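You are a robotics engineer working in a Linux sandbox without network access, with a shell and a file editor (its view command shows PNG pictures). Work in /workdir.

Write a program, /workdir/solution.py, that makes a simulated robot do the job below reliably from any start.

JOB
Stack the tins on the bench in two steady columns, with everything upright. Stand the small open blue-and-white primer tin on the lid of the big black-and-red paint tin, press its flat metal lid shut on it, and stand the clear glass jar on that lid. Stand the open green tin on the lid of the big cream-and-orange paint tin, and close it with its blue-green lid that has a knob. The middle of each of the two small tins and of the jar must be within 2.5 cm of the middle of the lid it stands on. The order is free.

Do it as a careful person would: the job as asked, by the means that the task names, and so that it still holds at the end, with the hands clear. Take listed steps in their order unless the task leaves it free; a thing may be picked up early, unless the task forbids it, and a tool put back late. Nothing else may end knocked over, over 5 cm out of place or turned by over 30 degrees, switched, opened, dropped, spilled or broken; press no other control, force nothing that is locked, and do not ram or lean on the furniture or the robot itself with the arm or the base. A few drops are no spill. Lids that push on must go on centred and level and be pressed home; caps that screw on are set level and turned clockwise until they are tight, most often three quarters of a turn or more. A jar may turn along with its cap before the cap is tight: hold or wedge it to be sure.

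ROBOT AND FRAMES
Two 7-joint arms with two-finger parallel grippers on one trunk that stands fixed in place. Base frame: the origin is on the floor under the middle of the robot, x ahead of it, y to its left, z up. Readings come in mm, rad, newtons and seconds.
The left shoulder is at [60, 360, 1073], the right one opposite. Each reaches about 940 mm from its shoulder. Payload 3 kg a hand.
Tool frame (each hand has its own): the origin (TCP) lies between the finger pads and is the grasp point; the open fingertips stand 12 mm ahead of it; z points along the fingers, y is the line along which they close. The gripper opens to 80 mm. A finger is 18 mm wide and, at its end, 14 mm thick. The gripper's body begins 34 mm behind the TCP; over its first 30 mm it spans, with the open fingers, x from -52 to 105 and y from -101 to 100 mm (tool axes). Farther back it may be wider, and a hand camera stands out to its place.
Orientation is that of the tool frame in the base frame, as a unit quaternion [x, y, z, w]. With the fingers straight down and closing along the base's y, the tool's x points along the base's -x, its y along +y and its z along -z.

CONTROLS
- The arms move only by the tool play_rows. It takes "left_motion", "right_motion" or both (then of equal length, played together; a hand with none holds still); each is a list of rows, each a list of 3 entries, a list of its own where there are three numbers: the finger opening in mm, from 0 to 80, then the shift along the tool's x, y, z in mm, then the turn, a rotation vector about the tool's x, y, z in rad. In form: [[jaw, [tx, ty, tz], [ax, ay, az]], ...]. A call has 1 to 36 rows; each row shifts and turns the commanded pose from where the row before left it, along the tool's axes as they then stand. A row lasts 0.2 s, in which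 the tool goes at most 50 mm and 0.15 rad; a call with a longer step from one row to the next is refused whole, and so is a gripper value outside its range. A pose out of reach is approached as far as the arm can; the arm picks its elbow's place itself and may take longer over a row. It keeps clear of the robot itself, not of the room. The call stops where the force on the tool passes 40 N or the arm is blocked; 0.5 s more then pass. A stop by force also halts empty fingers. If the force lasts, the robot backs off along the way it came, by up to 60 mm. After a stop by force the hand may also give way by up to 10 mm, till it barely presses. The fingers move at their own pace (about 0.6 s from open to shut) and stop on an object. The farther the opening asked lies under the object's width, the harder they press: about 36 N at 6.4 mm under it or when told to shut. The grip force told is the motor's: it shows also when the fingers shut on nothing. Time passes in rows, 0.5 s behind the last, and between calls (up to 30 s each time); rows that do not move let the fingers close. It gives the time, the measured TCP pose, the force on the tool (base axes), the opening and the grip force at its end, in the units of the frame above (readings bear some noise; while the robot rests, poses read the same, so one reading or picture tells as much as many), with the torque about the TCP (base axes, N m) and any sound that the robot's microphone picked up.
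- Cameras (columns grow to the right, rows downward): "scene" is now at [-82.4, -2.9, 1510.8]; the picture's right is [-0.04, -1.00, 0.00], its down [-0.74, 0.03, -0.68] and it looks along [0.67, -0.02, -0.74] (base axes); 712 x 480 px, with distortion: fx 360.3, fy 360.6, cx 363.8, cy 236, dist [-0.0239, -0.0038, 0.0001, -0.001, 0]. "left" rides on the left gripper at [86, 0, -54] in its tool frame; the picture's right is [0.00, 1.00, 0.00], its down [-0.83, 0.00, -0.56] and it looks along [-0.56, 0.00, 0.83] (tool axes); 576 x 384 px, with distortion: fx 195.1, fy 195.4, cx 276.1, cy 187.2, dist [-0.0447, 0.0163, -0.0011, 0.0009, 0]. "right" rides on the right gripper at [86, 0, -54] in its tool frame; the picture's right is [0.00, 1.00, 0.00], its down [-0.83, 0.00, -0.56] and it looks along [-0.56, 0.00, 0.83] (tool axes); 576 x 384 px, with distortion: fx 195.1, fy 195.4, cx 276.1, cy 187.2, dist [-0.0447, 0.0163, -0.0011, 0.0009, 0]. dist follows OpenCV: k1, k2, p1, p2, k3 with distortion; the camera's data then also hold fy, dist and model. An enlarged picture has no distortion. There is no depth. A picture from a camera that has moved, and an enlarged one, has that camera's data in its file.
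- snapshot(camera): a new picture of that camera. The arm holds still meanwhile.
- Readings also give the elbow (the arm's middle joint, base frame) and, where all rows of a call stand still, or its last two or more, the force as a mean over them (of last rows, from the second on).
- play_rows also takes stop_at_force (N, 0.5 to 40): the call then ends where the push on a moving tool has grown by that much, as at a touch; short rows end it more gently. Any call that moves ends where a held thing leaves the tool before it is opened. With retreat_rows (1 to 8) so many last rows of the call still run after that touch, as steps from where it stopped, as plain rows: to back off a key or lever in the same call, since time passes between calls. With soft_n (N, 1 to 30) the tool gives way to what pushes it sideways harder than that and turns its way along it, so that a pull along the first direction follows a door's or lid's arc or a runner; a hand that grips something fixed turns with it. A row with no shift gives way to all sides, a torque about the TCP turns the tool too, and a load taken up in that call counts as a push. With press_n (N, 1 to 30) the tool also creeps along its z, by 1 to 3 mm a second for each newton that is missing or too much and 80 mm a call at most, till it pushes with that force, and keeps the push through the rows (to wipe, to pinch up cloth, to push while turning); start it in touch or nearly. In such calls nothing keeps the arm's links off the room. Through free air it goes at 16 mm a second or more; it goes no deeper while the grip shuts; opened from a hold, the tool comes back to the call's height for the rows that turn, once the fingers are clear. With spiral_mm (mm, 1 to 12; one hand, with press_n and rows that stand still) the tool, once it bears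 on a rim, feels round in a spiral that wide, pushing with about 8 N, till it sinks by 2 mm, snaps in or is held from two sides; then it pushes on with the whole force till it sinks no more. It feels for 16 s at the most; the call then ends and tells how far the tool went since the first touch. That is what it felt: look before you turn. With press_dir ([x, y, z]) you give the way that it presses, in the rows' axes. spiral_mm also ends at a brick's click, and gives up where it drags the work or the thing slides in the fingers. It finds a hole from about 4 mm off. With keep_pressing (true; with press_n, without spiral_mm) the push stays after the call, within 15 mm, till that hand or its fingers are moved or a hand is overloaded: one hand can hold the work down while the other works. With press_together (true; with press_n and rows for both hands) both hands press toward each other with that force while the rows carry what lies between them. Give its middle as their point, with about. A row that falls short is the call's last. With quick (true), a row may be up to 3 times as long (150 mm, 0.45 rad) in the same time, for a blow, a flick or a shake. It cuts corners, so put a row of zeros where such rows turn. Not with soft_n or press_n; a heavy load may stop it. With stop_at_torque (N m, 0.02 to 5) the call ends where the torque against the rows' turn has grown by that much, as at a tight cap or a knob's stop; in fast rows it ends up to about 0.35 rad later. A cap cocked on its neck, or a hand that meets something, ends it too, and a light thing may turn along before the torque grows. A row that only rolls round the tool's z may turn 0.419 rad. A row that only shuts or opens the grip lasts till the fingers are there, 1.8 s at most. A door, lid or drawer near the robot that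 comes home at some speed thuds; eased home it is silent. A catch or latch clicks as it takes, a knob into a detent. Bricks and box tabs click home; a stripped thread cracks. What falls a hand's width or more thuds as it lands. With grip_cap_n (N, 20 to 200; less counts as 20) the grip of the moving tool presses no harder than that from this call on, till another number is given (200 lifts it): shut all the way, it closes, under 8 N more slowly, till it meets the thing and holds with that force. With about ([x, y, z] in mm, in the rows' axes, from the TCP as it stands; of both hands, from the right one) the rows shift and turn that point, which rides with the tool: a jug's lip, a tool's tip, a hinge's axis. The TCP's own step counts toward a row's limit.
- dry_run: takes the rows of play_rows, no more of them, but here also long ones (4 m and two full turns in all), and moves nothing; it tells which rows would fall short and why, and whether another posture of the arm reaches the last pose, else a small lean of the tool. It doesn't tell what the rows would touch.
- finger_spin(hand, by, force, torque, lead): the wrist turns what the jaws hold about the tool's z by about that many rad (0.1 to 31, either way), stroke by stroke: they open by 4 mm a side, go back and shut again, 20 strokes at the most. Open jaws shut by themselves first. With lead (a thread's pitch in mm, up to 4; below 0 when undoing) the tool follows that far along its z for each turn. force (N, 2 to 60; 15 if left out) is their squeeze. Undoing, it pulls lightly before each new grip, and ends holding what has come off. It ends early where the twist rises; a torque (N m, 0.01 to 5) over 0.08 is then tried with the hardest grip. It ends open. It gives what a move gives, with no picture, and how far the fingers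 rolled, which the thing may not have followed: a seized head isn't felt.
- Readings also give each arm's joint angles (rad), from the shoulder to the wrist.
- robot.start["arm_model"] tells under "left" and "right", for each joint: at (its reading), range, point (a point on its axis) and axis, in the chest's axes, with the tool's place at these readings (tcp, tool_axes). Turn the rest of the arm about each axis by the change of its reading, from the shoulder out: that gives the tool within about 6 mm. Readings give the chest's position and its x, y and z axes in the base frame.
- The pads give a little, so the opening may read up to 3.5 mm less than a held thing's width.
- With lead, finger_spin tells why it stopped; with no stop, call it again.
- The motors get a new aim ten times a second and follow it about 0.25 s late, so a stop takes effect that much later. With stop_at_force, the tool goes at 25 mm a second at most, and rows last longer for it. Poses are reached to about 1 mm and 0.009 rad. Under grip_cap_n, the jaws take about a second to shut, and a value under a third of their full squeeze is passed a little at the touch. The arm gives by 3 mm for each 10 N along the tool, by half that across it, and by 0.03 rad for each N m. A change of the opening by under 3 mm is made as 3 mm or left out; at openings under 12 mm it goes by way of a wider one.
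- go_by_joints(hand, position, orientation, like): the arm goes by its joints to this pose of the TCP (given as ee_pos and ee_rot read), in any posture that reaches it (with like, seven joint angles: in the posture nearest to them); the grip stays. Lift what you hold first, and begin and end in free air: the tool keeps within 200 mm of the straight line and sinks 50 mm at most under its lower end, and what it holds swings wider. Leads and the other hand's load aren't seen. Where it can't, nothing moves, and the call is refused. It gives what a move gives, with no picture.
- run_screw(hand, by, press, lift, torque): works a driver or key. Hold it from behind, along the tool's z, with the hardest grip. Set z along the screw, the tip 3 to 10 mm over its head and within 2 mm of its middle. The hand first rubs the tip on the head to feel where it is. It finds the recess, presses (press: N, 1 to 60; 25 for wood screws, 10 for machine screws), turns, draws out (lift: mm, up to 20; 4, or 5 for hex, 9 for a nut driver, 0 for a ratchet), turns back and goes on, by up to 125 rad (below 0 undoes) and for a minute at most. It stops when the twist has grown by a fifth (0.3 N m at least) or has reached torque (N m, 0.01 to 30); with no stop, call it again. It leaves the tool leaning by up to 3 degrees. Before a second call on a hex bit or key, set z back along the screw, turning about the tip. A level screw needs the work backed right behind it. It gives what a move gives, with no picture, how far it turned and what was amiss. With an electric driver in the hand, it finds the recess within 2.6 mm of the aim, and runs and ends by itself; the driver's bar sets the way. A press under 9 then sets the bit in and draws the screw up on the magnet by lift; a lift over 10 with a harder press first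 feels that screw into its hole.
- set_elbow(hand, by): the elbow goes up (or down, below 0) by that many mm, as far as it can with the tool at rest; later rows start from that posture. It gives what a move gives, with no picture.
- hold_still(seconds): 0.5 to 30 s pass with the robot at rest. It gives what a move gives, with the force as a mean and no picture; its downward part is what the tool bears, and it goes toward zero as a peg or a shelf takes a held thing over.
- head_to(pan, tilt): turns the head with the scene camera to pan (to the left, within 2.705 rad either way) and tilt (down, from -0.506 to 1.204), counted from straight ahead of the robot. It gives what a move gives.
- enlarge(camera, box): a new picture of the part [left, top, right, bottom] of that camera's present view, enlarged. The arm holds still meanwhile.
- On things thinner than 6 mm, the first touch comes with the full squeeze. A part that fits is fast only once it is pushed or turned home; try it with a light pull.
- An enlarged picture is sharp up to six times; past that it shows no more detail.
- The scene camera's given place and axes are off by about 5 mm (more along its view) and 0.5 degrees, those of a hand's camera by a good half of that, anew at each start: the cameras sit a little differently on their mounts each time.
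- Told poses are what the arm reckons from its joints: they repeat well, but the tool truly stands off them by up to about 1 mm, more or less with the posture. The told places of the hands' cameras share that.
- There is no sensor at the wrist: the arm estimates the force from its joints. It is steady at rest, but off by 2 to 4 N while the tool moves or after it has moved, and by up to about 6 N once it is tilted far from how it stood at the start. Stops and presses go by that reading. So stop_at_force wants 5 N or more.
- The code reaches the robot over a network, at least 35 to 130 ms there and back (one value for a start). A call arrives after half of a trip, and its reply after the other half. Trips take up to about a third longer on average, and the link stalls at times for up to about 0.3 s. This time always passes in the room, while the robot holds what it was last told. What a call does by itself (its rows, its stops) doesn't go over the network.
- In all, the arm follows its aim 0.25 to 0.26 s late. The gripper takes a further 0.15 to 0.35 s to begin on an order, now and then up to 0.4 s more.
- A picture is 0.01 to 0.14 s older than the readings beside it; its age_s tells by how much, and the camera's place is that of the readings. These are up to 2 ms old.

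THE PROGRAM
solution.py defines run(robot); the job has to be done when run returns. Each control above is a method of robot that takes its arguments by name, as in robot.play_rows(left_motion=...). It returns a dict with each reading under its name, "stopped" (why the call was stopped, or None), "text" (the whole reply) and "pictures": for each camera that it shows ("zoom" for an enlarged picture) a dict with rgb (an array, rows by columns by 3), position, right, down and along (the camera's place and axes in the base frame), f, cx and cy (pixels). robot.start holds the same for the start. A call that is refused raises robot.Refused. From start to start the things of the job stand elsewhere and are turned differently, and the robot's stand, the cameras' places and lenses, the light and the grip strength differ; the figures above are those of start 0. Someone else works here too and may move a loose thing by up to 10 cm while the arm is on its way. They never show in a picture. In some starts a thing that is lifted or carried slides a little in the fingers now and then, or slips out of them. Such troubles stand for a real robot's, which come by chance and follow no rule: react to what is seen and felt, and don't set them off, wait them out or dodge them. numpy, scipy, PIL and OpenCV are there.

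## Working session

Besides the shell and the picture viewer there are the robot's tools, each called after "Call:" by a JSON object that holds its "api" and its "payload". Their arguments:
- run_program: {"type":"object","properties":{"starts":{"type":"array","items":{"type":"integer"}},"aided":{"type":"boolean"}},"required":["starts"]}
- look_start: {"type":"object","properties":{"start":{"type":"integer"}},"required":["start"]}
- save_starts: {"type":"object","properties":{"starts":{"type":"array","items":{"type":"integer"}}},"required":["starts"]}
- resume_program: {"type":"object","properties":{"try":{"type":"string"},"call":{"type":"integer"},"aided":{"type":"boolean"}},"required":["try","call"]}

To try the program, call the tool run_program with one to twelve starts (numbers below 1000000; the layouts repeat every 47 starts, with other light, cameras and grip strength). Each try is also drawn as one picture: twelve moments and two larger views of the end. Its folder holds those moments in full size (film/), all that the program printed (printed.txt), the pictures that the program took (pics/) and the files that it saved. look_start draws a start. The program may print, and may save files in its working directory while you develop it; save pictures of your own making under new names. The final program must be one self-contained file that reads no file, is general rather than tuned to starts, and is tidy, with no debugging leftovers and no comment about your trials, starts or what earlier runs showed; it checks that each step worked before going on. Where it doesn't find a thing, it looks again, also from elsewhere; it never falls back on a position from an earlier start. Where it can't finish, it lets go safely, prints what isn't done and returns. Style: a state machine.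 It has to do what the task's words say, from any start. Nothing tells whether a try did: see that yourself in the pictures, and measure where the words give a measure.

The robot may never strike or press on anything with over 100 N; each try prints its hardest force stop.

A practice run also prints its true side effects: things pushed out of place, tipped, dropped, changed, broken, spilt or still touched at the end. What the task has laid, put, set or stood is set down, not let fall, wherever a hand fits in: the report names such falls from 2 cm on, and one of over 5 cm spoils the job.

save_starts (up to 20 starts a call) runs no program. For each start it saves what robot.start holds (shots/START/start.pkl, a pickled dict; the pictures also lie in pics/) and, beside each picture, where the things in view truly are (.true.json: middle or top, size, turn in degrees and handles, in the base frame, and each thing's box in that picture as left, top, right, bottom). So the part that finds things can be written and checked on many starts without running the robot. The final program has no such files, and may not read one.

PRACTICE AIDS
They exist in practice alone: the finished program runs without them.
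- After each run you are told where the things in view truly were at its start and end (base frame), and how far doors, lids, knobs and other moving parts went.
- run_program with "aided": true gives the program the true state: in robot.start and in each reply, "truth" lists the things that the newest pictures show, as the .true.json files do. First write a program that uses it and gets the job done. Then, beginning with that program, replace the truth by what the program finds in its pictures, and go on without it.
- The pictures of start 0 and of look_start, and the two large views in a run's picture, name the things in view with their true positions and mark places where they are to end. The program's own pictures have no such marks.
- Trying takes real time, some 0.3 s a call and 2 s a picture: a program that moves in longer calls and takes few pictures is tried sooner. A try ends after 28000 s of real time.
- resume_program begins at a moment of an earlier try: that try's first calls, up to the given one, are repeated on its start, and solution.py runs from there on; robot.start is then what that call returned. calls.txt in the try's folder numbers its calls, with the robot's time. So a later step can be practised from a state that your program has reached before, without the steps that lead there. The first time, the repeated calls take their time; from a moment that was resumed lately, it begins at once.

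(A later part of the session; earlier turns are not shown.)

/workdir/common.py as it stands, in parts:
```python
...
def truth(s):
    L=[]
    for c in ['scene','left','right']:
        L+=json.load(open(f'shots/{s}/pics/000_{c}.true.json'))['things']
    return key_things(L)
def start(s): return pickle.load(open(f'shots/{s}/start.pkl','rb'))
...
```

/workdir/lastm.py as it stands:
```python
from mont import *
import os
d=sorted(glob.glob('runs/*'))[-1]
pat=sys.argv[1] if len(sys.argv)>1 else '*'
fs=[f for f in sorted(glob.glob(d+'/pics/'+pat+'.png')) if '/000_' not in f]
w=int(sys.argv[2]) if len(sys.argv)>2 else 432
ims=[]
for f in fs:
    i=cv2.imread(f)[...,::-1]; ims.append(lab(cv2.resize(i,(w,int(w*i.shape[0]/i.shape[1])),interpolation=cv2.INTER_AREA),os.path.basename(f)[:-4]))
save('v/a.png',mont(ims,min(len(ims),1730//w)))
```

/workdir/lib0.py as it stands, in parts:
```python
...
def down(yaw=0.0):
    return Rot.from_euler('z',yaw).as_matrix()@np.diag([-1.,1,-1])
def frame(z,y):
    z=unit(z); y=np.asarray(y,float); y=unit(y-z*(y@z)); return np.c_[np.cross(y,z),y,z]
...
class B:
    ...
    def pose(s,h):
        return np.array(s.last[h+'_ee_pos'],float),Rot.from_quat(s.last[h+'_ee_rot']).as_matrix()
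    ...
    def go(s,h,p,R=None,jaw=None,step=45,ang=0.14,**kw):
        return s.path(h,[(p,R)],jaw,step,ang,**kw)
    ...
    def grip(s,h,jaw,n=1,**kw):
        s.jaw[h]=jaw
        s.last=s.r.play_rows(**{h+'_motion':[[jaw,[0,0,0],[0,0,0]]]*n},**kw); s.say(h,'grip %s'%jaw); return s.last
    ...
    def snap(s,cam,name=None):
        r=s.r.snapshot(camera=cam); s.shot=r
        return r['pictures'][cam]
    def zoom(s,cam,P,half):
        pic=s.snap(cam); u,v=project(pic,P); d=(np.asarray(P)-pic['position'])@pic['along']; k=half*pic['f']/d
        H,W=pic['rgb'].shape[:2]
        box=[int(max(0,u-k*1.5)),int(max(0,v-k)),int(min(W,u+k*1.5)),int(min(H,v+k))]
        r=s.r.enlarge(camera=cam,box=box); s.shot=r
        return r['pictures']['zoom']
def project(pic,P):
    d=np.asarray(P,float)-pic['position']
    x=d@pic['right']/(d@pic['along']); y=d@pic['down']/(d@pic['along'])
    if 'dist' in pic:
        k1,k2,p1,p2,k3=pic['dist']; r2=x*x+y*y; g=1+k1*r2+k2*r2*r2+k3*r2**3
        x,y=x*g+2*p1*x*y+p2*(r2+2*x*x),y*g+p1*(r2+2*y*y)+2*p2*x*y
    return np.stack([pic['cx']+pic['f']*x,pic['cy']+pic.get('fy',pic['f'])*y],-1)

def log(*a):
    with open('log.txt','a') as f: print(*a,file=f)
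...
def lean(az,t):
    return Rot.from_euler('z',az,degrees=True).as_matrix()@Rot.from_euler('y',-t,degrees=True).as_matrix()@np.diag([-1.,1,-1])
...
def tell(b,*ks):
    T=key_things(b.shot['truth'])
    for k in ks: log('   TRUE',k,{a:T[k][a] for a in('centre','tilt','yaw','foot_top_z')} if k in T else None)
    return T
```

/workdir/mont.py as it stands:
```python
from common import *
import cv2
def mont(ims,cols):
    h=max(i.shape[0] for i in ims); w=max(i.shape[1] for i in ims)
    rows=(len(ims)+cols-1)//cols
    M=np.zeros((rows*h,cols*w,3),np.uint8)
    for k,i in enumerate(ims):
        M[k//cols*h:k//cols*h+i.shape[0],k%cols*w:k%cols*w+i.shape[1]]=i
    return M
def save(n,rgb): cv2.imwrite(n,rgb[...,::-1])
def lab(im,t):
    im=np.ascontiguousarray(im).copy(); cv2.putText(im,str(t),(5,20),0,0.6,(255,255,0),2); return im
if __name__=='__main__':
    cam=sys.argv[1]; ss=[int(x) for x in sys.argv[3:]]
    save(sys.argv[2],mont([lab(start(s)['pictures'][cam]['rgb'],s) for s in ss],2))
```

View /workdir/v/a.png

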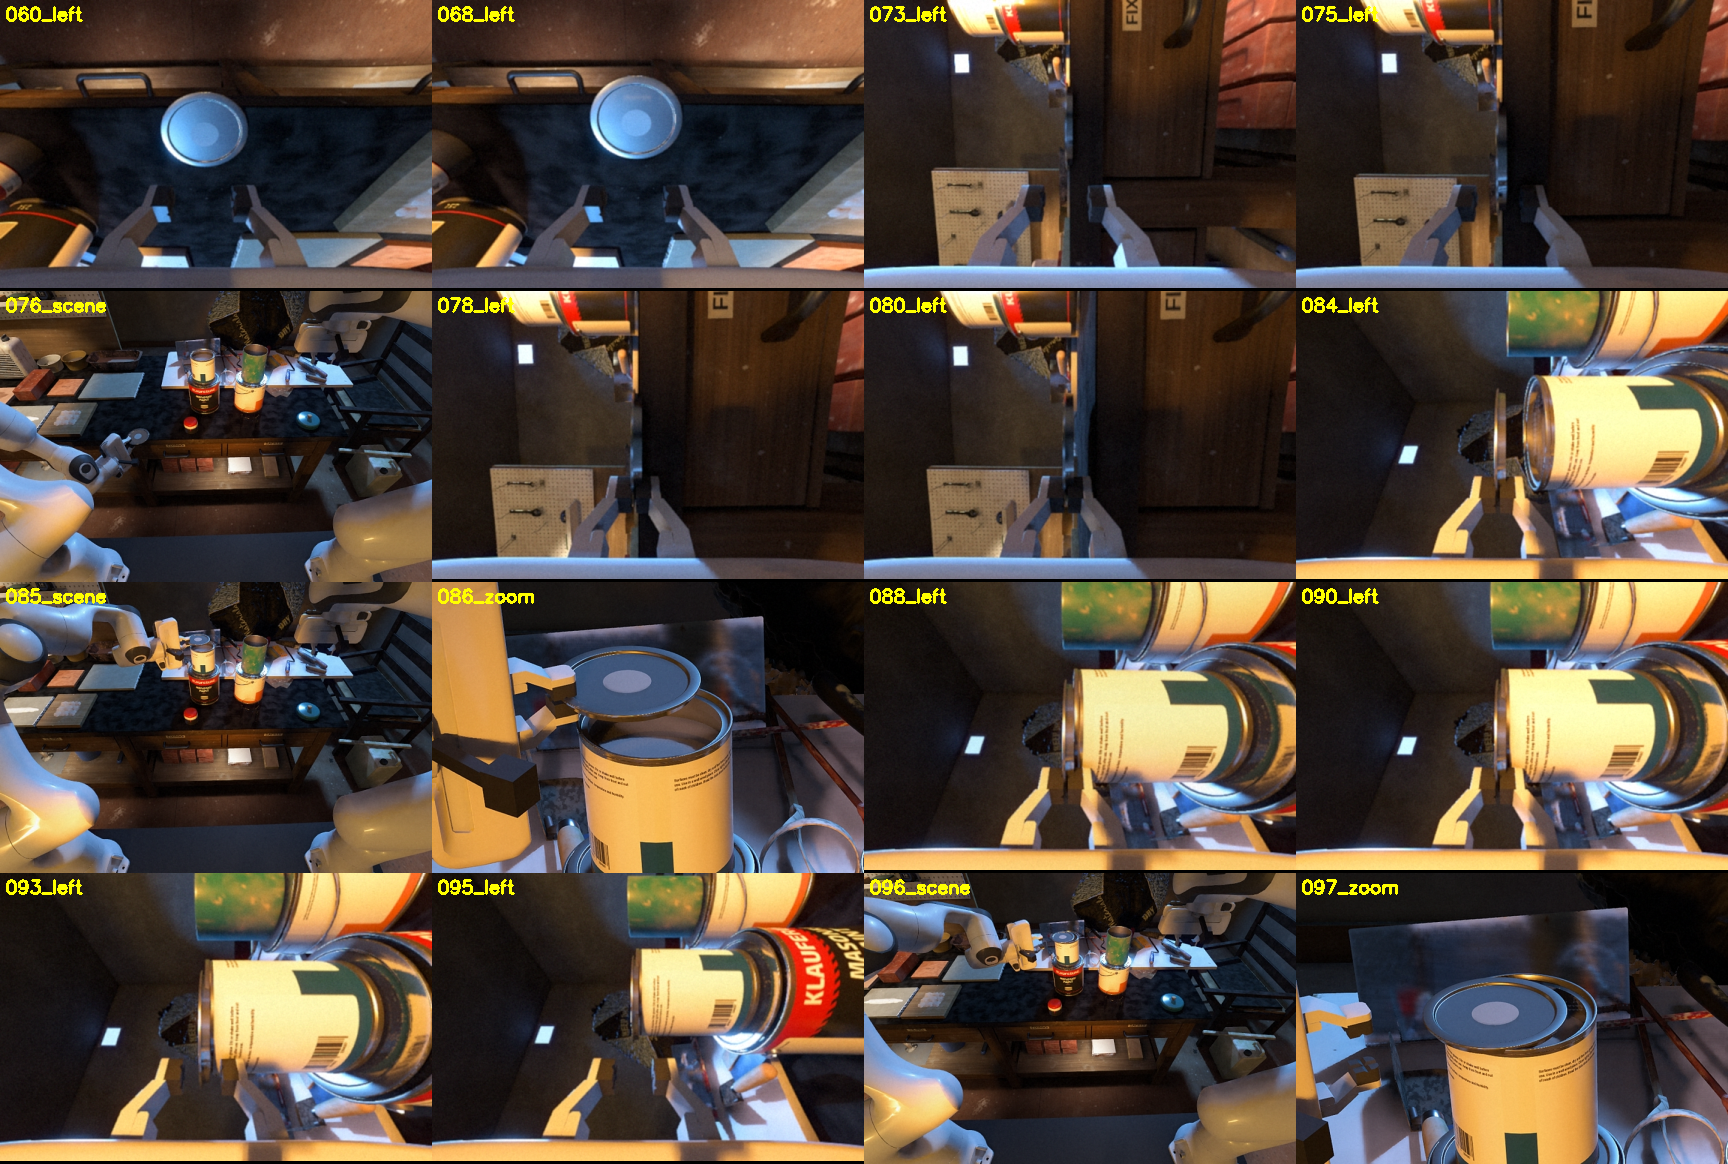

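```bash
cd /workdir; tail -2 runs/007_start0/calls.txt; cat >> lib0.py <<'E'
def azv(a): return np.array([np.cos(np.radians(a)),np.sin(np.radians(a)),0])
E
cat > e5.py <<'E'
def run(robot):
    b=B(robot); b.shot=robot.start
    h='left'; a=azv(-65); g=np.array([812,48,1040.])
    R=frame(a,np.cross(a,Z))
    b.go(h,g-a*110,R,jaw=64); log(b.last['left_joint angles']); b.snap(h)
    d=np.sqrt(53**2-32**2)+12
    b.go(h,g-a*(d+25),R,step=10)
    for e in (6,2,0,-2):
        b.go(h,g-a*(d+e),R,step=2,stop_at_force=6); b.snap(h); tell(b,'flid','primer')
    b.go(h,g-a*110,R,step=10)
    b.go(h,g-a*110+80*Z,R)
    R=lean(-35,25)
    g=np.array(tell(b,'primer')['primer']['centre']); g[2]=1043.5
    tip=R[:,2]*12+R[:,0]*9
    b.go(h,g-tip+60*Z,R,jaw=0); b.snap(h); log(b.last['left_joint angles'])
    b.go(h,g-tip+3*Z,R,step=20)
    for f in (8,15,22,30):
        b.grip(h,0,n=10,press_n=f,press_dir=list(R.T@-Z),keep_pressing=True)
    b.snap(h); log([t for t in b.shot['truth'] if t['name']=='lid'])
    b.go(h,g-tip+60*Z,R); b.snap(h); tell(b,'flid','primer')
    b.go(h,[560,350,1150],down()); b.zoom('scene',g,70)
    h='right'; c=np.array([670,-450,797.]); R=lean(0,25)
    b.go(h,c+80*Z,R,jaw=50); b.snap(h)
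    b.go(h,c+3*Z,R,stop_at_force=8); b.grip(h,0,n=3); b.snap(h); tell(b,'klid')
    b.go(h,c+330*Z,R,step=30); b.snap(h); T=tell(b,'klid')
    off=b.pose(h)[0]-np.r_[T['klid']['centre'][:2],T['klid']['foot_top_z'][0]]
    g=np.array([813,-179,1058.])
    b.go(h,g+off+30*Z,R); b.snap(h); tell(b,'klid','green')
    b.go(h,g+off+3*Z,R,step=10); b.snap(h); tell(b,'klid','green')
    for f in (5,10,20,30):
        b.grip(h,0,n=12,press_n=f,press_dir=list(R.T@-Z),keep_pressing=True); b.shot=b.last; tell(b,'klid','green')
    b.grip(h,50,n=2); b.go(h,g+off+60*Z,R); b.snap(h); tell(b,'klid','green')
    b.go(h,[560,-350,1150],down()); b.zoom('scene',g,70)
E
cat lib0.py e5.py > solution.py
```

```text
81 94.9 s snapshot
82 95.0 s enlarge
```

Call:
{"api": "resume_program", "payload": {"try": "007_start0", "call": 82, "aided": true}}

```text
start 0: the program ran to its end; ended at 165 s after 47 calls; force stops 0; side effects: spacer tin/cap on the floor; spacer tin is still touched; picture: runs/008_start0/film.png
truly, at the start (base frame, mm): primer tin middle [801.0, 228.0, 820.0], turned 87.0 degrees; lid middle [810.0, 50.0, 921.0], turned -90.0 degrees; lid middle [650.0, 350.0, 764.0], turned -90.0 degrees; brush jar middle [618.0, -151.0, 817.0], turned -96.0 degrees; spacer tin middle [643.0, -308.0, 829.0], turned 33.0 degrees; lid middle [812.0, -176.0, 921.0], turned -2.0 degrees; lid middle [670.0, -450.0, 784.0], turned -90.0 degrees; dial middle [630.0, 110.0, 810.0], turned to 0.0 degrees (shut 0.0, open 355.0); setting timer middle [630.0, 110.0, 779.0], turned -90.0 degrees
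truly, at the end (base frame, mm): primer tin middle [813.0, 47.0, 981.0], turned 89.0 degrees; lid middle [810.0, 50.0, 921.0], turned -90.0 degrees; lid middle [813.0, 47.0, 1042.0], turned -122.0 degrees; brush jar middle [618.0, -151.0, 817.0], turned -96.0 degrees; spacer tin middle [538.0, -354.0, 1112.0], turned 35.0 degrees; lid middle [812.0, -176.0, 921.0], turned -2.0 degrees; lid middle [139.0, -261.0, 22.0], turned -175.0 degrees; dial middle [630.0, 110.0, 810.0], turned to 0.0 degrees (shut 0.0, open 355.0); emulsion tin middle [812.0, -176.0, 840.0], turned -2.0 degrees; setting timer middle [630.0, 110.0, 779.0], turned -90.0 degrees
truly, parts that move: dial turns from 0 (shut) to 355 (open) degrees: 0 at the start, 0 to 0 on the way, 0 at the end; fixings drawer slides from 0 (shut) to 330 (open) mm: 0 at the start, 0 to 0 on the way, 0 at the end; safety drawer slides from 0 (shut) to 330 (open) mm: 0 at the start, 0 to 0 on the way, 0 at the end
```

```bash
cd /workdir; d=$(ls -d runs/* | tail -1); cat $d/log.txt; python3 lastm.py
```

```text
  98.0 left go [ 765.5  147.7 1040. ] -> [765.2, 148.5, 1039.1] F [0.3, 4.4, -0.8] T [-0.1, -0.18, -0.23] w 63.9 0.1 []
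[-0.579, 0.7, 0.829, 1.78, 1.63, 0.846, 0.688]
  99.3 left go [ 778.5  119.8 1040. ] -> [778.6, 119.7, 1041.1] F [0.3, 4.5, -1.5] T [-0.17, -0.26, -0.25] w 63.9 0.0 []
 101.9 left go [ 786.5  102.6 1040. ] -> [787.1, 102.2, 1039.8] F [0.3, 5.1, -0.8] T [-0.12, -0.11, -0.21] w 63.9 0.1 []
   TRUE flid {'centre': [810.0, 54.0, 1042.0], 'tilt': 0, 'yaw': -124.0, 'foot_top_z': [1040.0, 1043.0]}
   TRUE primer {'centre': [812.0, 48.0, 981.0], 'tilt': 0, 'yaw': 89.0, 'foot_top_z': [923.0, 1040.0]}
 102.9 left go [ 788.2   99.  1040. ] -> [788.5, 99.4, 1039.7] F [0.1, 5.2, -1.0] T [-0.08, -0.31, -0.3] w 63.9 0.1 []
   TRUE flid {'centre': [812.0, 51.0, 1042.0], 'tilt': 0, 'yaw': -123.0, 'foot_top_z': [1040.0, 1043.0]}
   TRUE primer {'centre': [812.0, 48.0, 981.0], 'tilt': 0, 'yaw': 89.0, 'foot_top_z': [923.0, 1040.0]}
 103.9 left go [ 789.1   97.2 1040. ] -> [788.3, 97.5, 1040.0] F [0.3, 5.0, -1.2] T [-0.09, -0.33, -0.28] w 63.9 0.1 []
   TRUE flid {'centre': [811.0, 50.0, 1042.0], 'tilt': 0, 'yaw': -123.0, 'foot_top_z': [1040.0, 1044.0]}
   TRUE primer {'centre': [812.0, 48.0, 981.0], 'tilt': 0, 'yaw': 89.0, 'foot_top_z': [923.0, 1040.0]}
 104.9 left go [ 789.9   95.4 1040. ] -> [789.5, 95.3, 1040.1] F [-3.2, 7.0, 0.0] T [-0.04, -0.18, -0.44] w 64.3 0.9 []
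   TRUE flid {'centre': [813.0, 48.0, 1042.0], 'tilt': 0, 'yaw': -122.0, 'foot_top_z': [1040.0, 1044.0]}
   TRUE primer {'centre': [813.0, 47.0, 981.0], 'tilt': 0, 'yaw': 89.0, 'foot_top_z': [923.0, 1040.0]}
 106.8 left go [ 765.5  147.7 1040. ] -> [765.8, 147.1, 1039.5] F [1.2, 3.1, -2.0] T [-0.13, -0.38, -0.29] w 63.9 0.1 []
 107.7 left go [ 765.5  147.7 1120. ] -> [766.4, 147.5, 1120.3] F [0.8, 2.8, -0.8] T [-0.07, -0.27, -0.29] w 63.9 0.0 []
   TRUE primer {'centre': [813.0, 47.0, 981.0], 'tilt': 0, 'yaw': 89.0, 'foot_top_z': [923.0, 1040.0]}
 112.5 left go [ 815.5   45.2 1118.2] -> [815.2, 45.8, 1118.4] F [-0.8, 1.2, -0.9] T [-0.15, -0.16, 0.04] w 0.0 27.0 []
[0.131, 0.696, 0.389, 1.117, -0.192, 0.941, -0.155]
 113.7 left go [ 815.5   45.2 1061.2] -> [814.8, 44.6, 1061.6] F [-0.1, 1.7, -1.1] T [-0.13, -0.1, 0.01] w 0.0 27.1 []
 116.2 left grip 0 -> [814.7, 44.5, 1057.5] F [-0.4, 1.7, 8.0] T [-0.04, -0.1, 0.08] w 0.0 27.2 []
 118.8 left grip 0 -> [814.7, 44.4, 1057.4] F [-1.1, 2.0, 14.5] T [-0.01, -0.08, 0.09] w 0.0 27.1 ['heard: snap']
 121.3 left grip 0 -> [814.7, 44.4, 1057.3] F [-1.5, 2.4, 22.3] T [0.0, -0.05, 0.08] w 0.0 27.3 []
 123.9 left grip 0 -> [814.7, 44.4, 1057.2] F [-2.0, 2.8, 29.8] T [-0.01, -0.02, 0.08] w 0.0 26.8 []
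[{'name': 'lid', 'centre': [810.0, 50.0, 921.0], 'size': [147.0, 147.0, 4.0], 'yaw': -90.0, 'tilt': 0, 'foot_top_z': [919.0, 923.0]}, {'name': 'lid', 'centre': [813.0, 47.0, 1042.0], 'size': [105.0, 105.0, 4.0], 'yaw': -122.0, 'tilt': 0, 'foot_top_z': [1040.0, 1043.0]}, {'name': 'lid', 'centre': [812.0, -176.0, 921.0], 'size': [147.0, 147.0, 4.0], 'yaw': -2.0, 'tilt': 0, 'foot_top_z': [920.0, 923.0]}, {'name': 'lid', 'centre': [670.0, -450.0, 784.0], 'size': [112.0, 112.0, 44.0], 'yaw': -90.0, 'tilt': 0, 'foot_top_z': [762.0, 806.0], 'handles': [[670.0, -450.0, 801.0]]}]
 125.0 left go [ 815.5   45.2 1118.2] -> [816.5, 45.1, 1094.1] F [-0.3, 1.1, -0.8] T [-0.25, -0.09, -0.06] w 0.0 27.1 []
   TRUE flid {'centre': [813.0, 47.0, 1042.0], 'tilt': 0, 'yaw': -122.0, 'foot_top_z': [1040.0, 1043.0]}
   TRUE primer {'centre': [813.0, 47.0, 981.0], 'tilt': 0, 'yaw': 89.0, 'foot_top_z': [922.0, 1039.0]}
 127.5 left go [ 560  350 1150] -> [559.5, 348.4, 1152.3] F [0.0, 1.1, 0.3] T [-0.06, -0.03, 0.06] w 0.0 26.9 []
 129.7 right go [ 670. -450.  877.] -> [668.5, -450.5, 877.2] F [2.3, 1.3, 0.5] T [-0.07, 0.29, -0.19] w 50.3 0.0 []
 133.7 right go [ 670. -450.  800.] -> [670.5, -449.7, 803.2] F [1.8, 1.9, 2.1] T [-0.15, 0.12, 0.02] w 50.3 0.1 ["stopped in row 2 (right hand): the force on the tool changed by as much as was asked; the commanded pose now lies on the row's line, as far along as the tool got"]
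 136.2 right grip 0 -> [670.5, -450.6, 803.6] F [1.7, 1.6, 1.2] T [-0.12, 0.13, -0.07] w 19.4 36.0 []
   TRUE klid {'centre': [670.0, -451.0, 784.0], 'tilt': 0, 'yaw': -90.0, 'foot_top_z': [762.0, 806.0]}
 139.0 right go [ 670. -450. 1127.] -> [670.6, -449.8, 1126.1] F [1.2, 0.7, -0.6] T [-0.19, 0.19, 0.16] w 19.4 36.4 []
   TRUE klid {'centre': [670.0, -450.0, 1107.0], 'tilt': 1, 'yaw': -90.0, 'foot_top_z': [1084.0, 1129.0]}
 140.5 right go [ 813.6 -178.8 1130.1] -> [754.5, -291.5, 1129.4] F [2.4, 1.0, 1.2] T [-0.32, 0.31, -0.1] w 0.0 25.8 ['heard: thud, thud', 'stopped in row 5 (right hand): the held thing left the tool; the commanded pose is now the measured one']
   TRUE klid {'centre': [155.0, -261.0, 28.0], 'tilt': 5, 'yaw': -171.0, 'foot_top_z': [0.0, 56.0]}
   TRUE green {'centre': [813.0, -179.0, 990.0], 'tilt': 0, 'yaw': 28.0, 'foot_top_z': [923.0, 1058.0]}
 143.7 right go [ 813.6 -178.8 1103.1] -> [814.5, -178.4, 1102.8] F [3.2, 1.1, 0.4] T [-0.15, 0.12, -0.02] w 0.0 25.5 []
   TRUE klid {'centre': [139.0, -261.0, 22.0], 'tilt': 0, 'yaw': -175.0, 'foot_top_z': [0.0, 44.0]}
   TRUE green {'centre': [813.0, -179.0, 990.0], 'tilt': 0, 'yaw': 28.0, 'foot_top_z': [923.0, 1058.0]}
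 146.7 right grip 0 -> [814.5, -178.8, 1088.8] F [1.8, 1.0, 1.0] T [-0.17, 0.21, 0.19] w 0.0 25.0 []
   TRUE klid {'centre': [139.0, -261.0, 22.0], 'tilt': 0, 'yaw': -175.0, 'foot_top_z': [0.0, 44.0]}
   TRUE green {'centre': [813.0, -179.0, 990.0], 'tilt': 0, 'yaw': 28.0, 'foot_top_z': [923.0, 1058.0]}
 149.6 right grip 0 -> [814.0, -178.5, 1038.7] F [2.0, -0.9, -0.2] T [0.04, 0.15, 0.3] w 0.0 24.9 []
   TRUE klid {'centre': [139.0, -261.0, 22.0], 'tilt': 0, 'yaw': -175.0, 'foot_top_z': [0.0, 44.0]}
   TRUE green {'centre': [813.0, -179.0, 990.0], 'tilt': 0, 'yaw': 28.0, 'foot_top_z': [923.0, 1058.0]}
 152.6 right grip 0 -> [814.0, -178.2, 1033.0] F [0.1, -0.9, 20.2] T [-0.11, 0.61, 0.16] w 0.0 25.5 []
   TRUE klid {'centre': [139.0, -261.0, 22.0], 'tilt': 0, 'yaw': -175.0, 'foot_top_z': [0.0, 44.0]}
   TRUE green {'centre': [813.0, -179.0, 990.0], 'tilt': 0, 'yaw': 28.0, 'foot_top_z': [923.0, 1058.0]}
 155.5 right grip 0 -> [814.0, -178.2, 1032.9] F [-0.9, -1.3, 29.9] T [-0.19, 0.84, 0.13] w 0.0 25.3 []
   TRUE klid {'centre': [139.0, -261.0, 22.0], 'tilt': 0, 'yaw': -175.0, 'foot_top_z': [0.0, 44.0]}
   TRUE green {'centre': [813.0, -179.0, 990.0], 'tilt': 0, 'yaw': 28.0, 'foot_top_z': [923.0, 1058.0]}
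 161.3 right grip 50 -> [814.3, -178.6, 1033.0] F [0.2, -1.4, 30.1] T [-0.3, 0.89, 0.11] w 37.7 0.1 []
 162.4 right go [ 813.6 -178.8 1160.1] -> [812.8, -179.0, 1137.0] F [2.3, -0.6, -2.0] T [0.23, 0.19, 0.03] w 42.8 0.2 []
   TRUE klid {'centre': [139.0, -261.0, 22.0], 'tilt': 0, 'yaw': -175.0, 'foot_top_z': [0.0, 44.0]}
   TRUE green {'centre': [808.0, -182.0, 1093.0], 'tilt': 1, 'yaw': 32.0, 'foot_top_z': [1024.0, 1162.0]}
 164.4 right go [ 560 -350 1150] -> [561.3, -350.6, 1150.0] F [0.6, 0.2, -2.5] T [0.25, 0.08, 0.1] w 42.8 0.0 []
```

View /workdir/v/a.png

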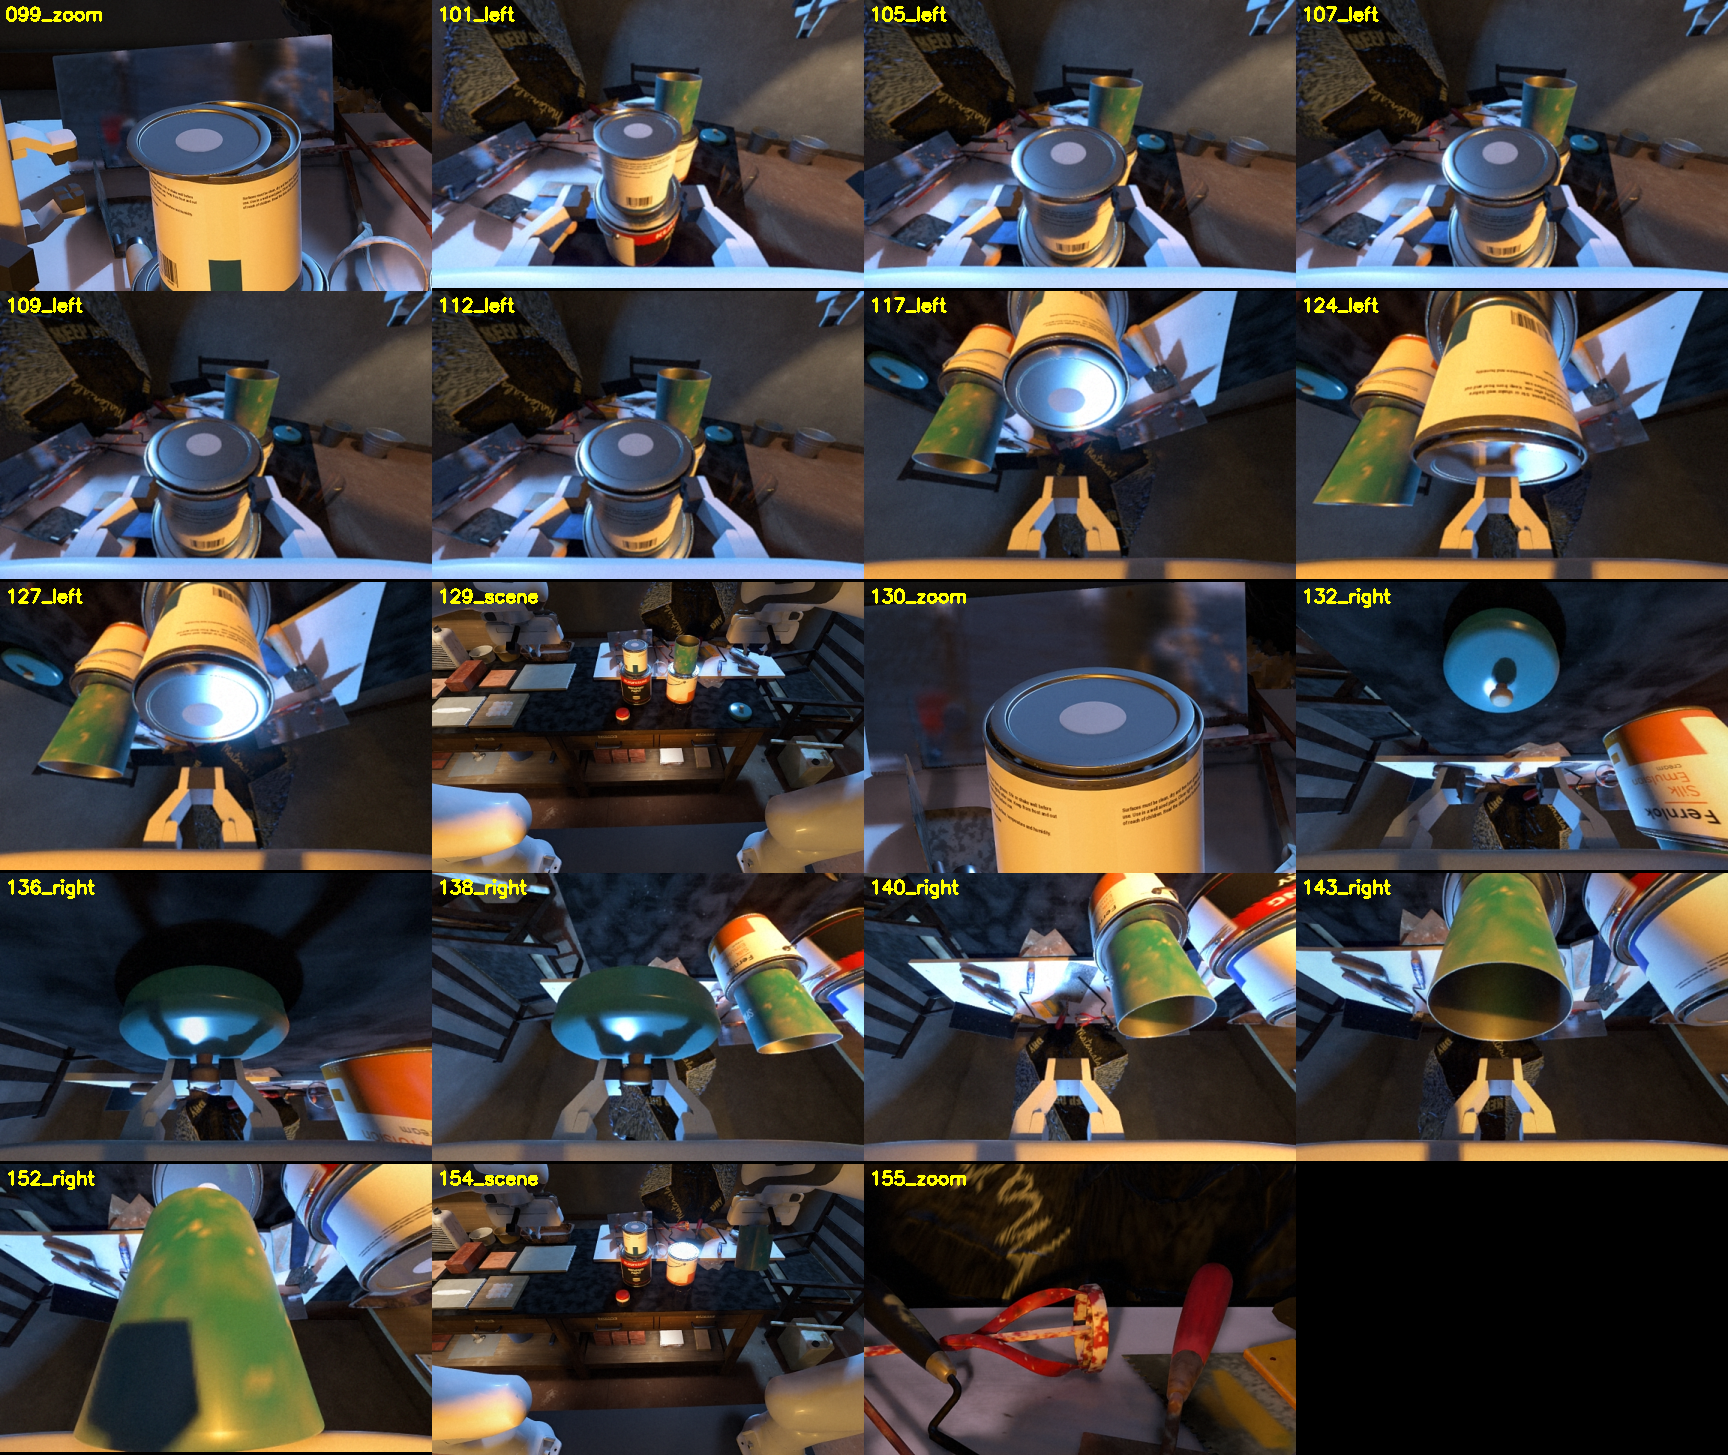

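```bash
cd /workdir; sed -n 105,118p runs/008_start0/calls.txt; cat > e6.py <<'E'
def run(robot):
    b=B(robot); b.shot=robot.start; h='right'
    p,R=b.pose(h); b.zoom(h,p,25); tell(b,'klid')
    b.zoom('scene',p-10*Z,60)
    g=np.array([813,-179,1058.]); off=np.array([0.6,0.2,42.1]); q=g+off+30*Z
    for i in range(1,4):
        b.go(h,p+(q-p)*i/3,R,step=15); b.shot=b.last; tell(b,'klid')
        if b.last[h+'_width']<5: return
    b.go(h,g+off+3*Z,R,step=10); b.snap(h); tell(b,'klid','green')
    for f in (5,10,20,30):
        b.grip(h,0,n=12,press_n=f,press_dir=list(R.T@-Z),keep_pressing=True); b.shot=b.last; tell(b,'klid','green')
    b.grip(h,50,n=2); b.go(h,g+off+80*Z,R); b.snap(h); tell(b,'klid','green')
    b.go(h,[560,-350,1150],down()); b.zoom('scene',g,70)
E
cat lib0.py e6.py > solution.py
```

```text
105 125.1 s snapshot
106 127.5 s play_rows
107 127.5 s snapshot
108 127.5 s enlarge
109 129.7 s play_rows
110 129.7 s snapshot
111 133.7 s play_rows
112 136.2 s play_rows
113 136.3 s snapshot
114 139.0 s play_rows
115 139.1 s snapshot
116 140.5 s play_rows
117 140.5 s snapshot
118 143.7 s play_rows
```

Call:
{"api": "resume_program", "payload": {"try": "008_start0", "call": 115, "aided": true}}

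```text
start 0: the program ran to its end; ended at 163 s after 19 calls; force stops 0; side effects: none; picture: runs/009_start0/film.png
truly, at the start (base frame, mm): primer tin middle [801.0, 228.0, 820.0], turned 87.0 degrees; lid middle [810.0, 50.0, 921.0], turned -90.0 degrees; lid middle [650.0, 350.0, 764.0], turned -90.0 degrees; brush jar middle [618.0, -151.0, 817.0], turned -96.0 degrees; spacer tin middle [643.0, -308.0, 829.0], turned 33.0 degrees; lid middle [812.0, -176.0, 921.0], turned -2.0 degrees; lid middle [670.0, -450.0, 784.0], turned -90.0 degrees; dial middle [630.0, 110.0, 810.0], turned to 0.0 degrees (shut 0.0, open 355.0); setting timer middle [630.0, 110.0, 779.0], turned -90.0 degrees
truly, at the end (base frame, mm): primer tin middle [813.0, 47.0, 981.0], turned 89.0 degrees; lid middle [810.0, 50.0, 921.0], turned -90.0 degrees; lid middle [813.0, 47.0, 1042.0], turned -122.0 degrees; brush jar middle [618.0, -151.0, 817.0], turned -96.0 degrees; spacer tin middle [813.0, -180.0, 990.0], turned 28.0 degrees; lid middle [812.0, -176.0, 921.0], turned -2.0 degrees; lid middle [813.0, -180.0, 1065.0], turned -90.0 degrees; dial middle [630.0, 110.0, 810.0], turned to 0.0 degrees (shut 0.0, open 355.0); setting timer middle [630.0, 110.0, 779.0], turned -90.0 degrees; emulsion tin middle [812.0, -176.0, 840.0], turned -2.0 degrees
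truly, parts that move: dial turns from 0 (shut) to 355 (open) degrees: 0 at the start, 0 to 0 on the way, 0 at the end; fixings drawer slides from 0 (shut) to 330 (open) mm: 0 at the start, 0 to 0 on the way, 0 at the end; safety drawer slides from 0 (shut) to 330 (open) mm: 0 at the start, 0 to 0 on the way, 0 at the end
```

```bash
cd /workdir; d=$(ls -d runs/* | tail -1); cat $d/log.txt; python3 lastm.py '*' 570
```

```text
   TRUE klid {'centre': [670.0, -450.0, 1107.0], 'tilt': 1, 'yaw': -90.0, 'foot_top_z': [1084.0, 1130.0]}
 141.3 right go [ 718.3 -359.6 1127.4] -> [718.5, -359.6, 1127.5] F [0.9, 0.5, 1.1] T [-0.18, 0.11, 0.05] w 19.4 35.9 []
   TRUE klid {'centre': [718.0, -360.0, 1108.0], 'tilt': 1, 'yaw': -90.0, 'foot_top_z': [1085.0, 1131.0]}
 143.2 right go [ 765.9 -269.2 1128.8] -> [765.8, -269.9, 1128.9] F [1.9, -0.6, 0.9] T [-0.01, -0.03, 0.02] w 19.4 36.4 []
   TRUE klid {'centre': [765.0, -270.0, 1109.0], 'tilt': 1, 'yaw': -90.0, 'foot_top_z': [1087.0, 1132.0]}
 145.2 right go [ 813.6 -178.8 1130.1] -> [813.7, -178.2, 1130.2] F [2.7, 0.6, -2.6] T [-0.16, 0.09, -0.12] w 19.4 36.2 []
   TRUE klid {'centre': [813.0, -178.0, 1111.0], 'tilt': 1, 'yaw': -90.0, 'foot_top_z': [1088.0, 1133.0]}
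 146.3 right go [ 813.6 -178.8 1103.1] -> [814.0, -178.7, 1102.8] F [0.0, 0.7, 0.3] T [-0.14, -0.02, 0.3] w 19.4 36.7 []
   TRUE klid {'centre': [813.0, -179.0, 1084.0], 'tilt': 1, 'yaw': -90.0, 'foot_top_z': [1061.0, 1106.0]}
   TRUE green {'centre': [813.0, -179.0, 990.0], 'tilt': 0, 'yaw': 28.0, 'foot_top_z': [923.0, 1058.0]}
 149.3 right grip 0 -> [813.2, -178.9, 1085.3] F [0.4, 1.0, 3.4] T [-0.07, -0.13, 0.33] w 19.4 36.1 ['heard: snap']
   TRUE klid {'centre': [813.0, -179.0, 1066.0], 'tilt': 0, 'yaw': -90.0, 'foot_top_z': [1044.0, 1088.0]}
   TRUE green {'centre': [813.0, -179.0, 990.0], 'tilt': 0, 'yaw': 28.0, 'foot_top_z': [923.0, 1058.0]}
 152.3 right grip 0 -> [813.0, -178.9, 1085.3] F [0.9, 0.8, 8.6] T [-0.1, -0.09, 0.33] w 19.4 35.8 []
   TRUE klid {'centre': [813.0, -179.0, 1066.0], 'tilt': 0, 'yaw': -90.0, 'foot_top_z': [1044.0, 1088.0]}
   TRUE green {'centre': [813.0, -179.0, 990.0], 'tilt': 0, 'yaw': 28.0, 'foot_top_z': [923.0, 1058.0]}
 155.2 right grip 0 -> [813.1, -178.8, 1085.2] F [-0.4, 0.2, 19.4] T [-0.19, -0.01, 0.29] w 19.4 36.1 []
   TRUE klid {'centre': [813.0, -179.0, 1066.0], 'tilt': 0, 'yaw': -90.0, 'foot_top_z': [1044.0, 1088.0]}
   TRUE green {'centre': [813.0, -179.0, 990.0], 'tilt': 0, 'yaw': 28.0, 'foot_top_z': [923.0, 1058.0]}
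 158.2 right grip 0 -> [813.2, -178.6, 1085.1] F [-0.8, -1.0, 29.7] T [-0.2, 0.05, 0.31] w 19.4 35.9 []
   TRUE klid {'centre': [813.0, -179.0, 1066.0], 'tilt': 0, 'yaw': -90.0, 'foot_top_z': [1044.0, 1088.0]}
   TRUE green {'centre': [813.0, -179.0, 990.0], 'tilt': 0, 'yaw': 28.0, 'foot_top_z': [923.0, 1058.0]}
 159.7 right grip 50 -> [812.7, -173.8, 1083.8] F [0.9, 5.7, 27.2] T [-0.79, 0.17, 0.1] w 49.6 0.1 []
 160.9 right go [ 813.6 -178.8 1180.1] -> [816.3, -185.2, 1158.0] F [0.3, -0.2, -0.6] T [-0.08, 0.08, 0.08] w 50.3 0.0 []
   TRUE klid {'centre': [813.0, -180.0, 1065.0], 'tilt': 0, 'yaw': -90.0, 'foot_top_z': [1043.0, 1087.0]}
   TRUE green {'centre': [813.0, -180.0, 990.0], 'tilt': 0, 'yaw': 28.0, 'foot_top_z': [922.0, 1057.0]}
 163.0 right go [ 560 -350 1150] -> [559.7, -350.6, 1150.0] F [1.9, -1.5, -0.2] T [0.31, 0.13, 0.13] w 50.3 0.2 []
```

View /workdir/v/a.png

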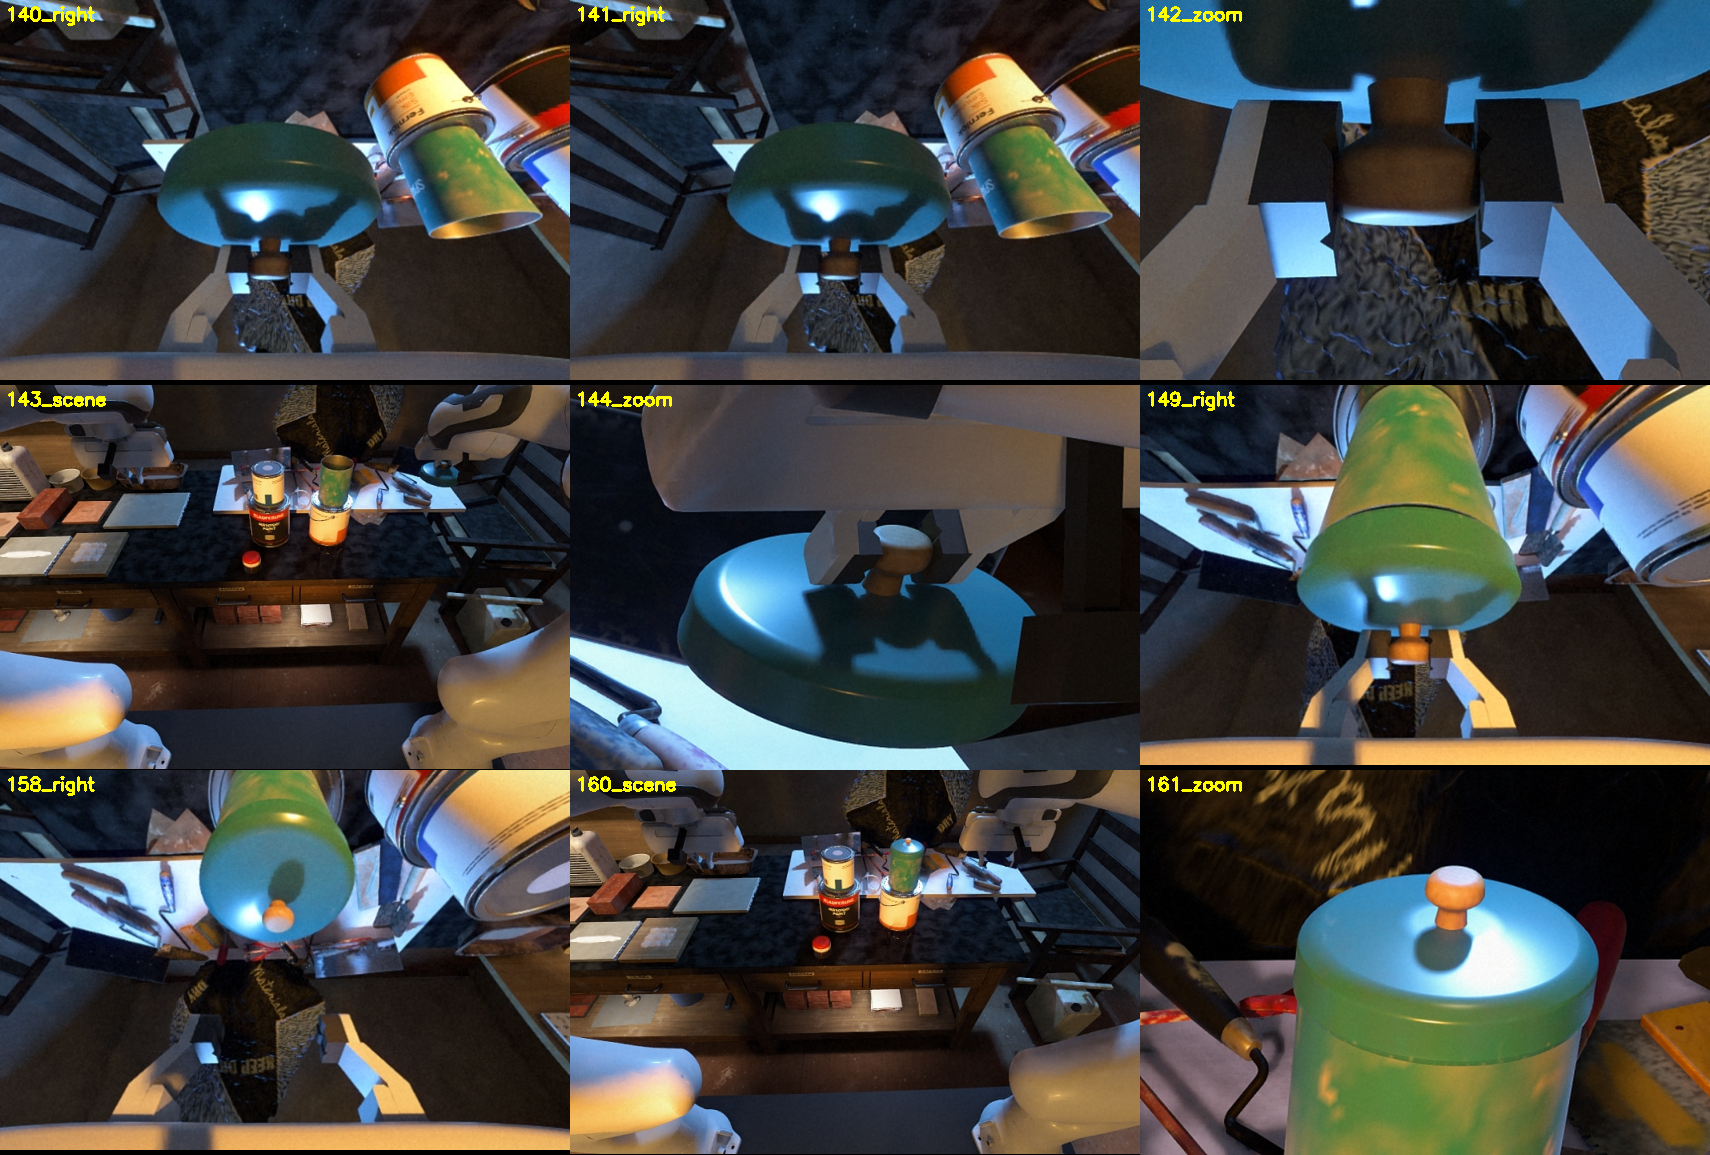

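```bash
cd /workdir; cat > t2.py <<'E'
from mont import *
from lib0 import *
# unwrapped labels and radial profiles
ims=[]
for s in range(0,48,2):
    T=truth(s); p=start(s)['pictures']['scene']; row=[]
    for k,r,h in(('black',74,157),('cream',74,157),('primer',53,117),('green',53,135)):
        c=np.array(T[k]['centre']); d=p['position']-c; a0=np.arctan2(d[1],d[0])
        a,z=np.meshgrid(a0+np.linspace(-1.2,1.2,100),762+np.linspace(h,0,100))
        uv=project(p,np.stack([c[0]+r*np.cos(a),c[1]+r*np.sin(a),z],-1)).astype('f')
        row.append(cv2.remap(p['rgb'],uv[...,0],uv[...,1],1))
    ims.append(lab(np.pad(np.hstack(row),((0,4),(0,12),(0,0))),s))
save('v/a.png',mont(ims,4))
save('v/b.png',mont([lab(start(s)['pictures'][c]['rgb'],s) for s in (30,43,9) for c in('left','right')],3))
d=start(30); print(d['text'])
E
python3 t2.py
```

```text
time_s: 0.0
left_ee_pos: [484.9, -2.8, 1144.2]
left_ee_rot: [0.001, 1.0, 0.003, 0.001]
left_force: [0.0, 0.0, 0.0]
left_ft_torque: [0.0, 0.0, 0.0]
left_width: 80.0
left_grasp_force: 0.2
left_joint angles: [0.607, -0.007, 0.101, 1.887, -0.005, 1.264, 0.709]
left_elbow: [121.0, 308.0, 1390.1]
right_ee_pos: [320.5, -423.8, 1209.1]
right_ee_rot: [0.001, 1.0, 0.0, -0.001]
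right_force: [0.0, 0.0, 0.0]
right_ft_torque: [0.0, 0.0, 0.0]
right_width: 80.0
right_grasp_force: 0.0
right_joint angles: [-0.106, -0.929, -0.082, 2.484, -0.066, 1.587, -0.155]
right_elbow: [-143.1, -345.0, 1328.0]
chest position: [0.0, -0.1, 1073.2]
chest axes: [[1.0, 0.0002, 0.0], [-0.0002, 1.0, 0.0], [0.0, 0.0, 1.0]]
head pan, tilt: [-0.668, 0.695]
```

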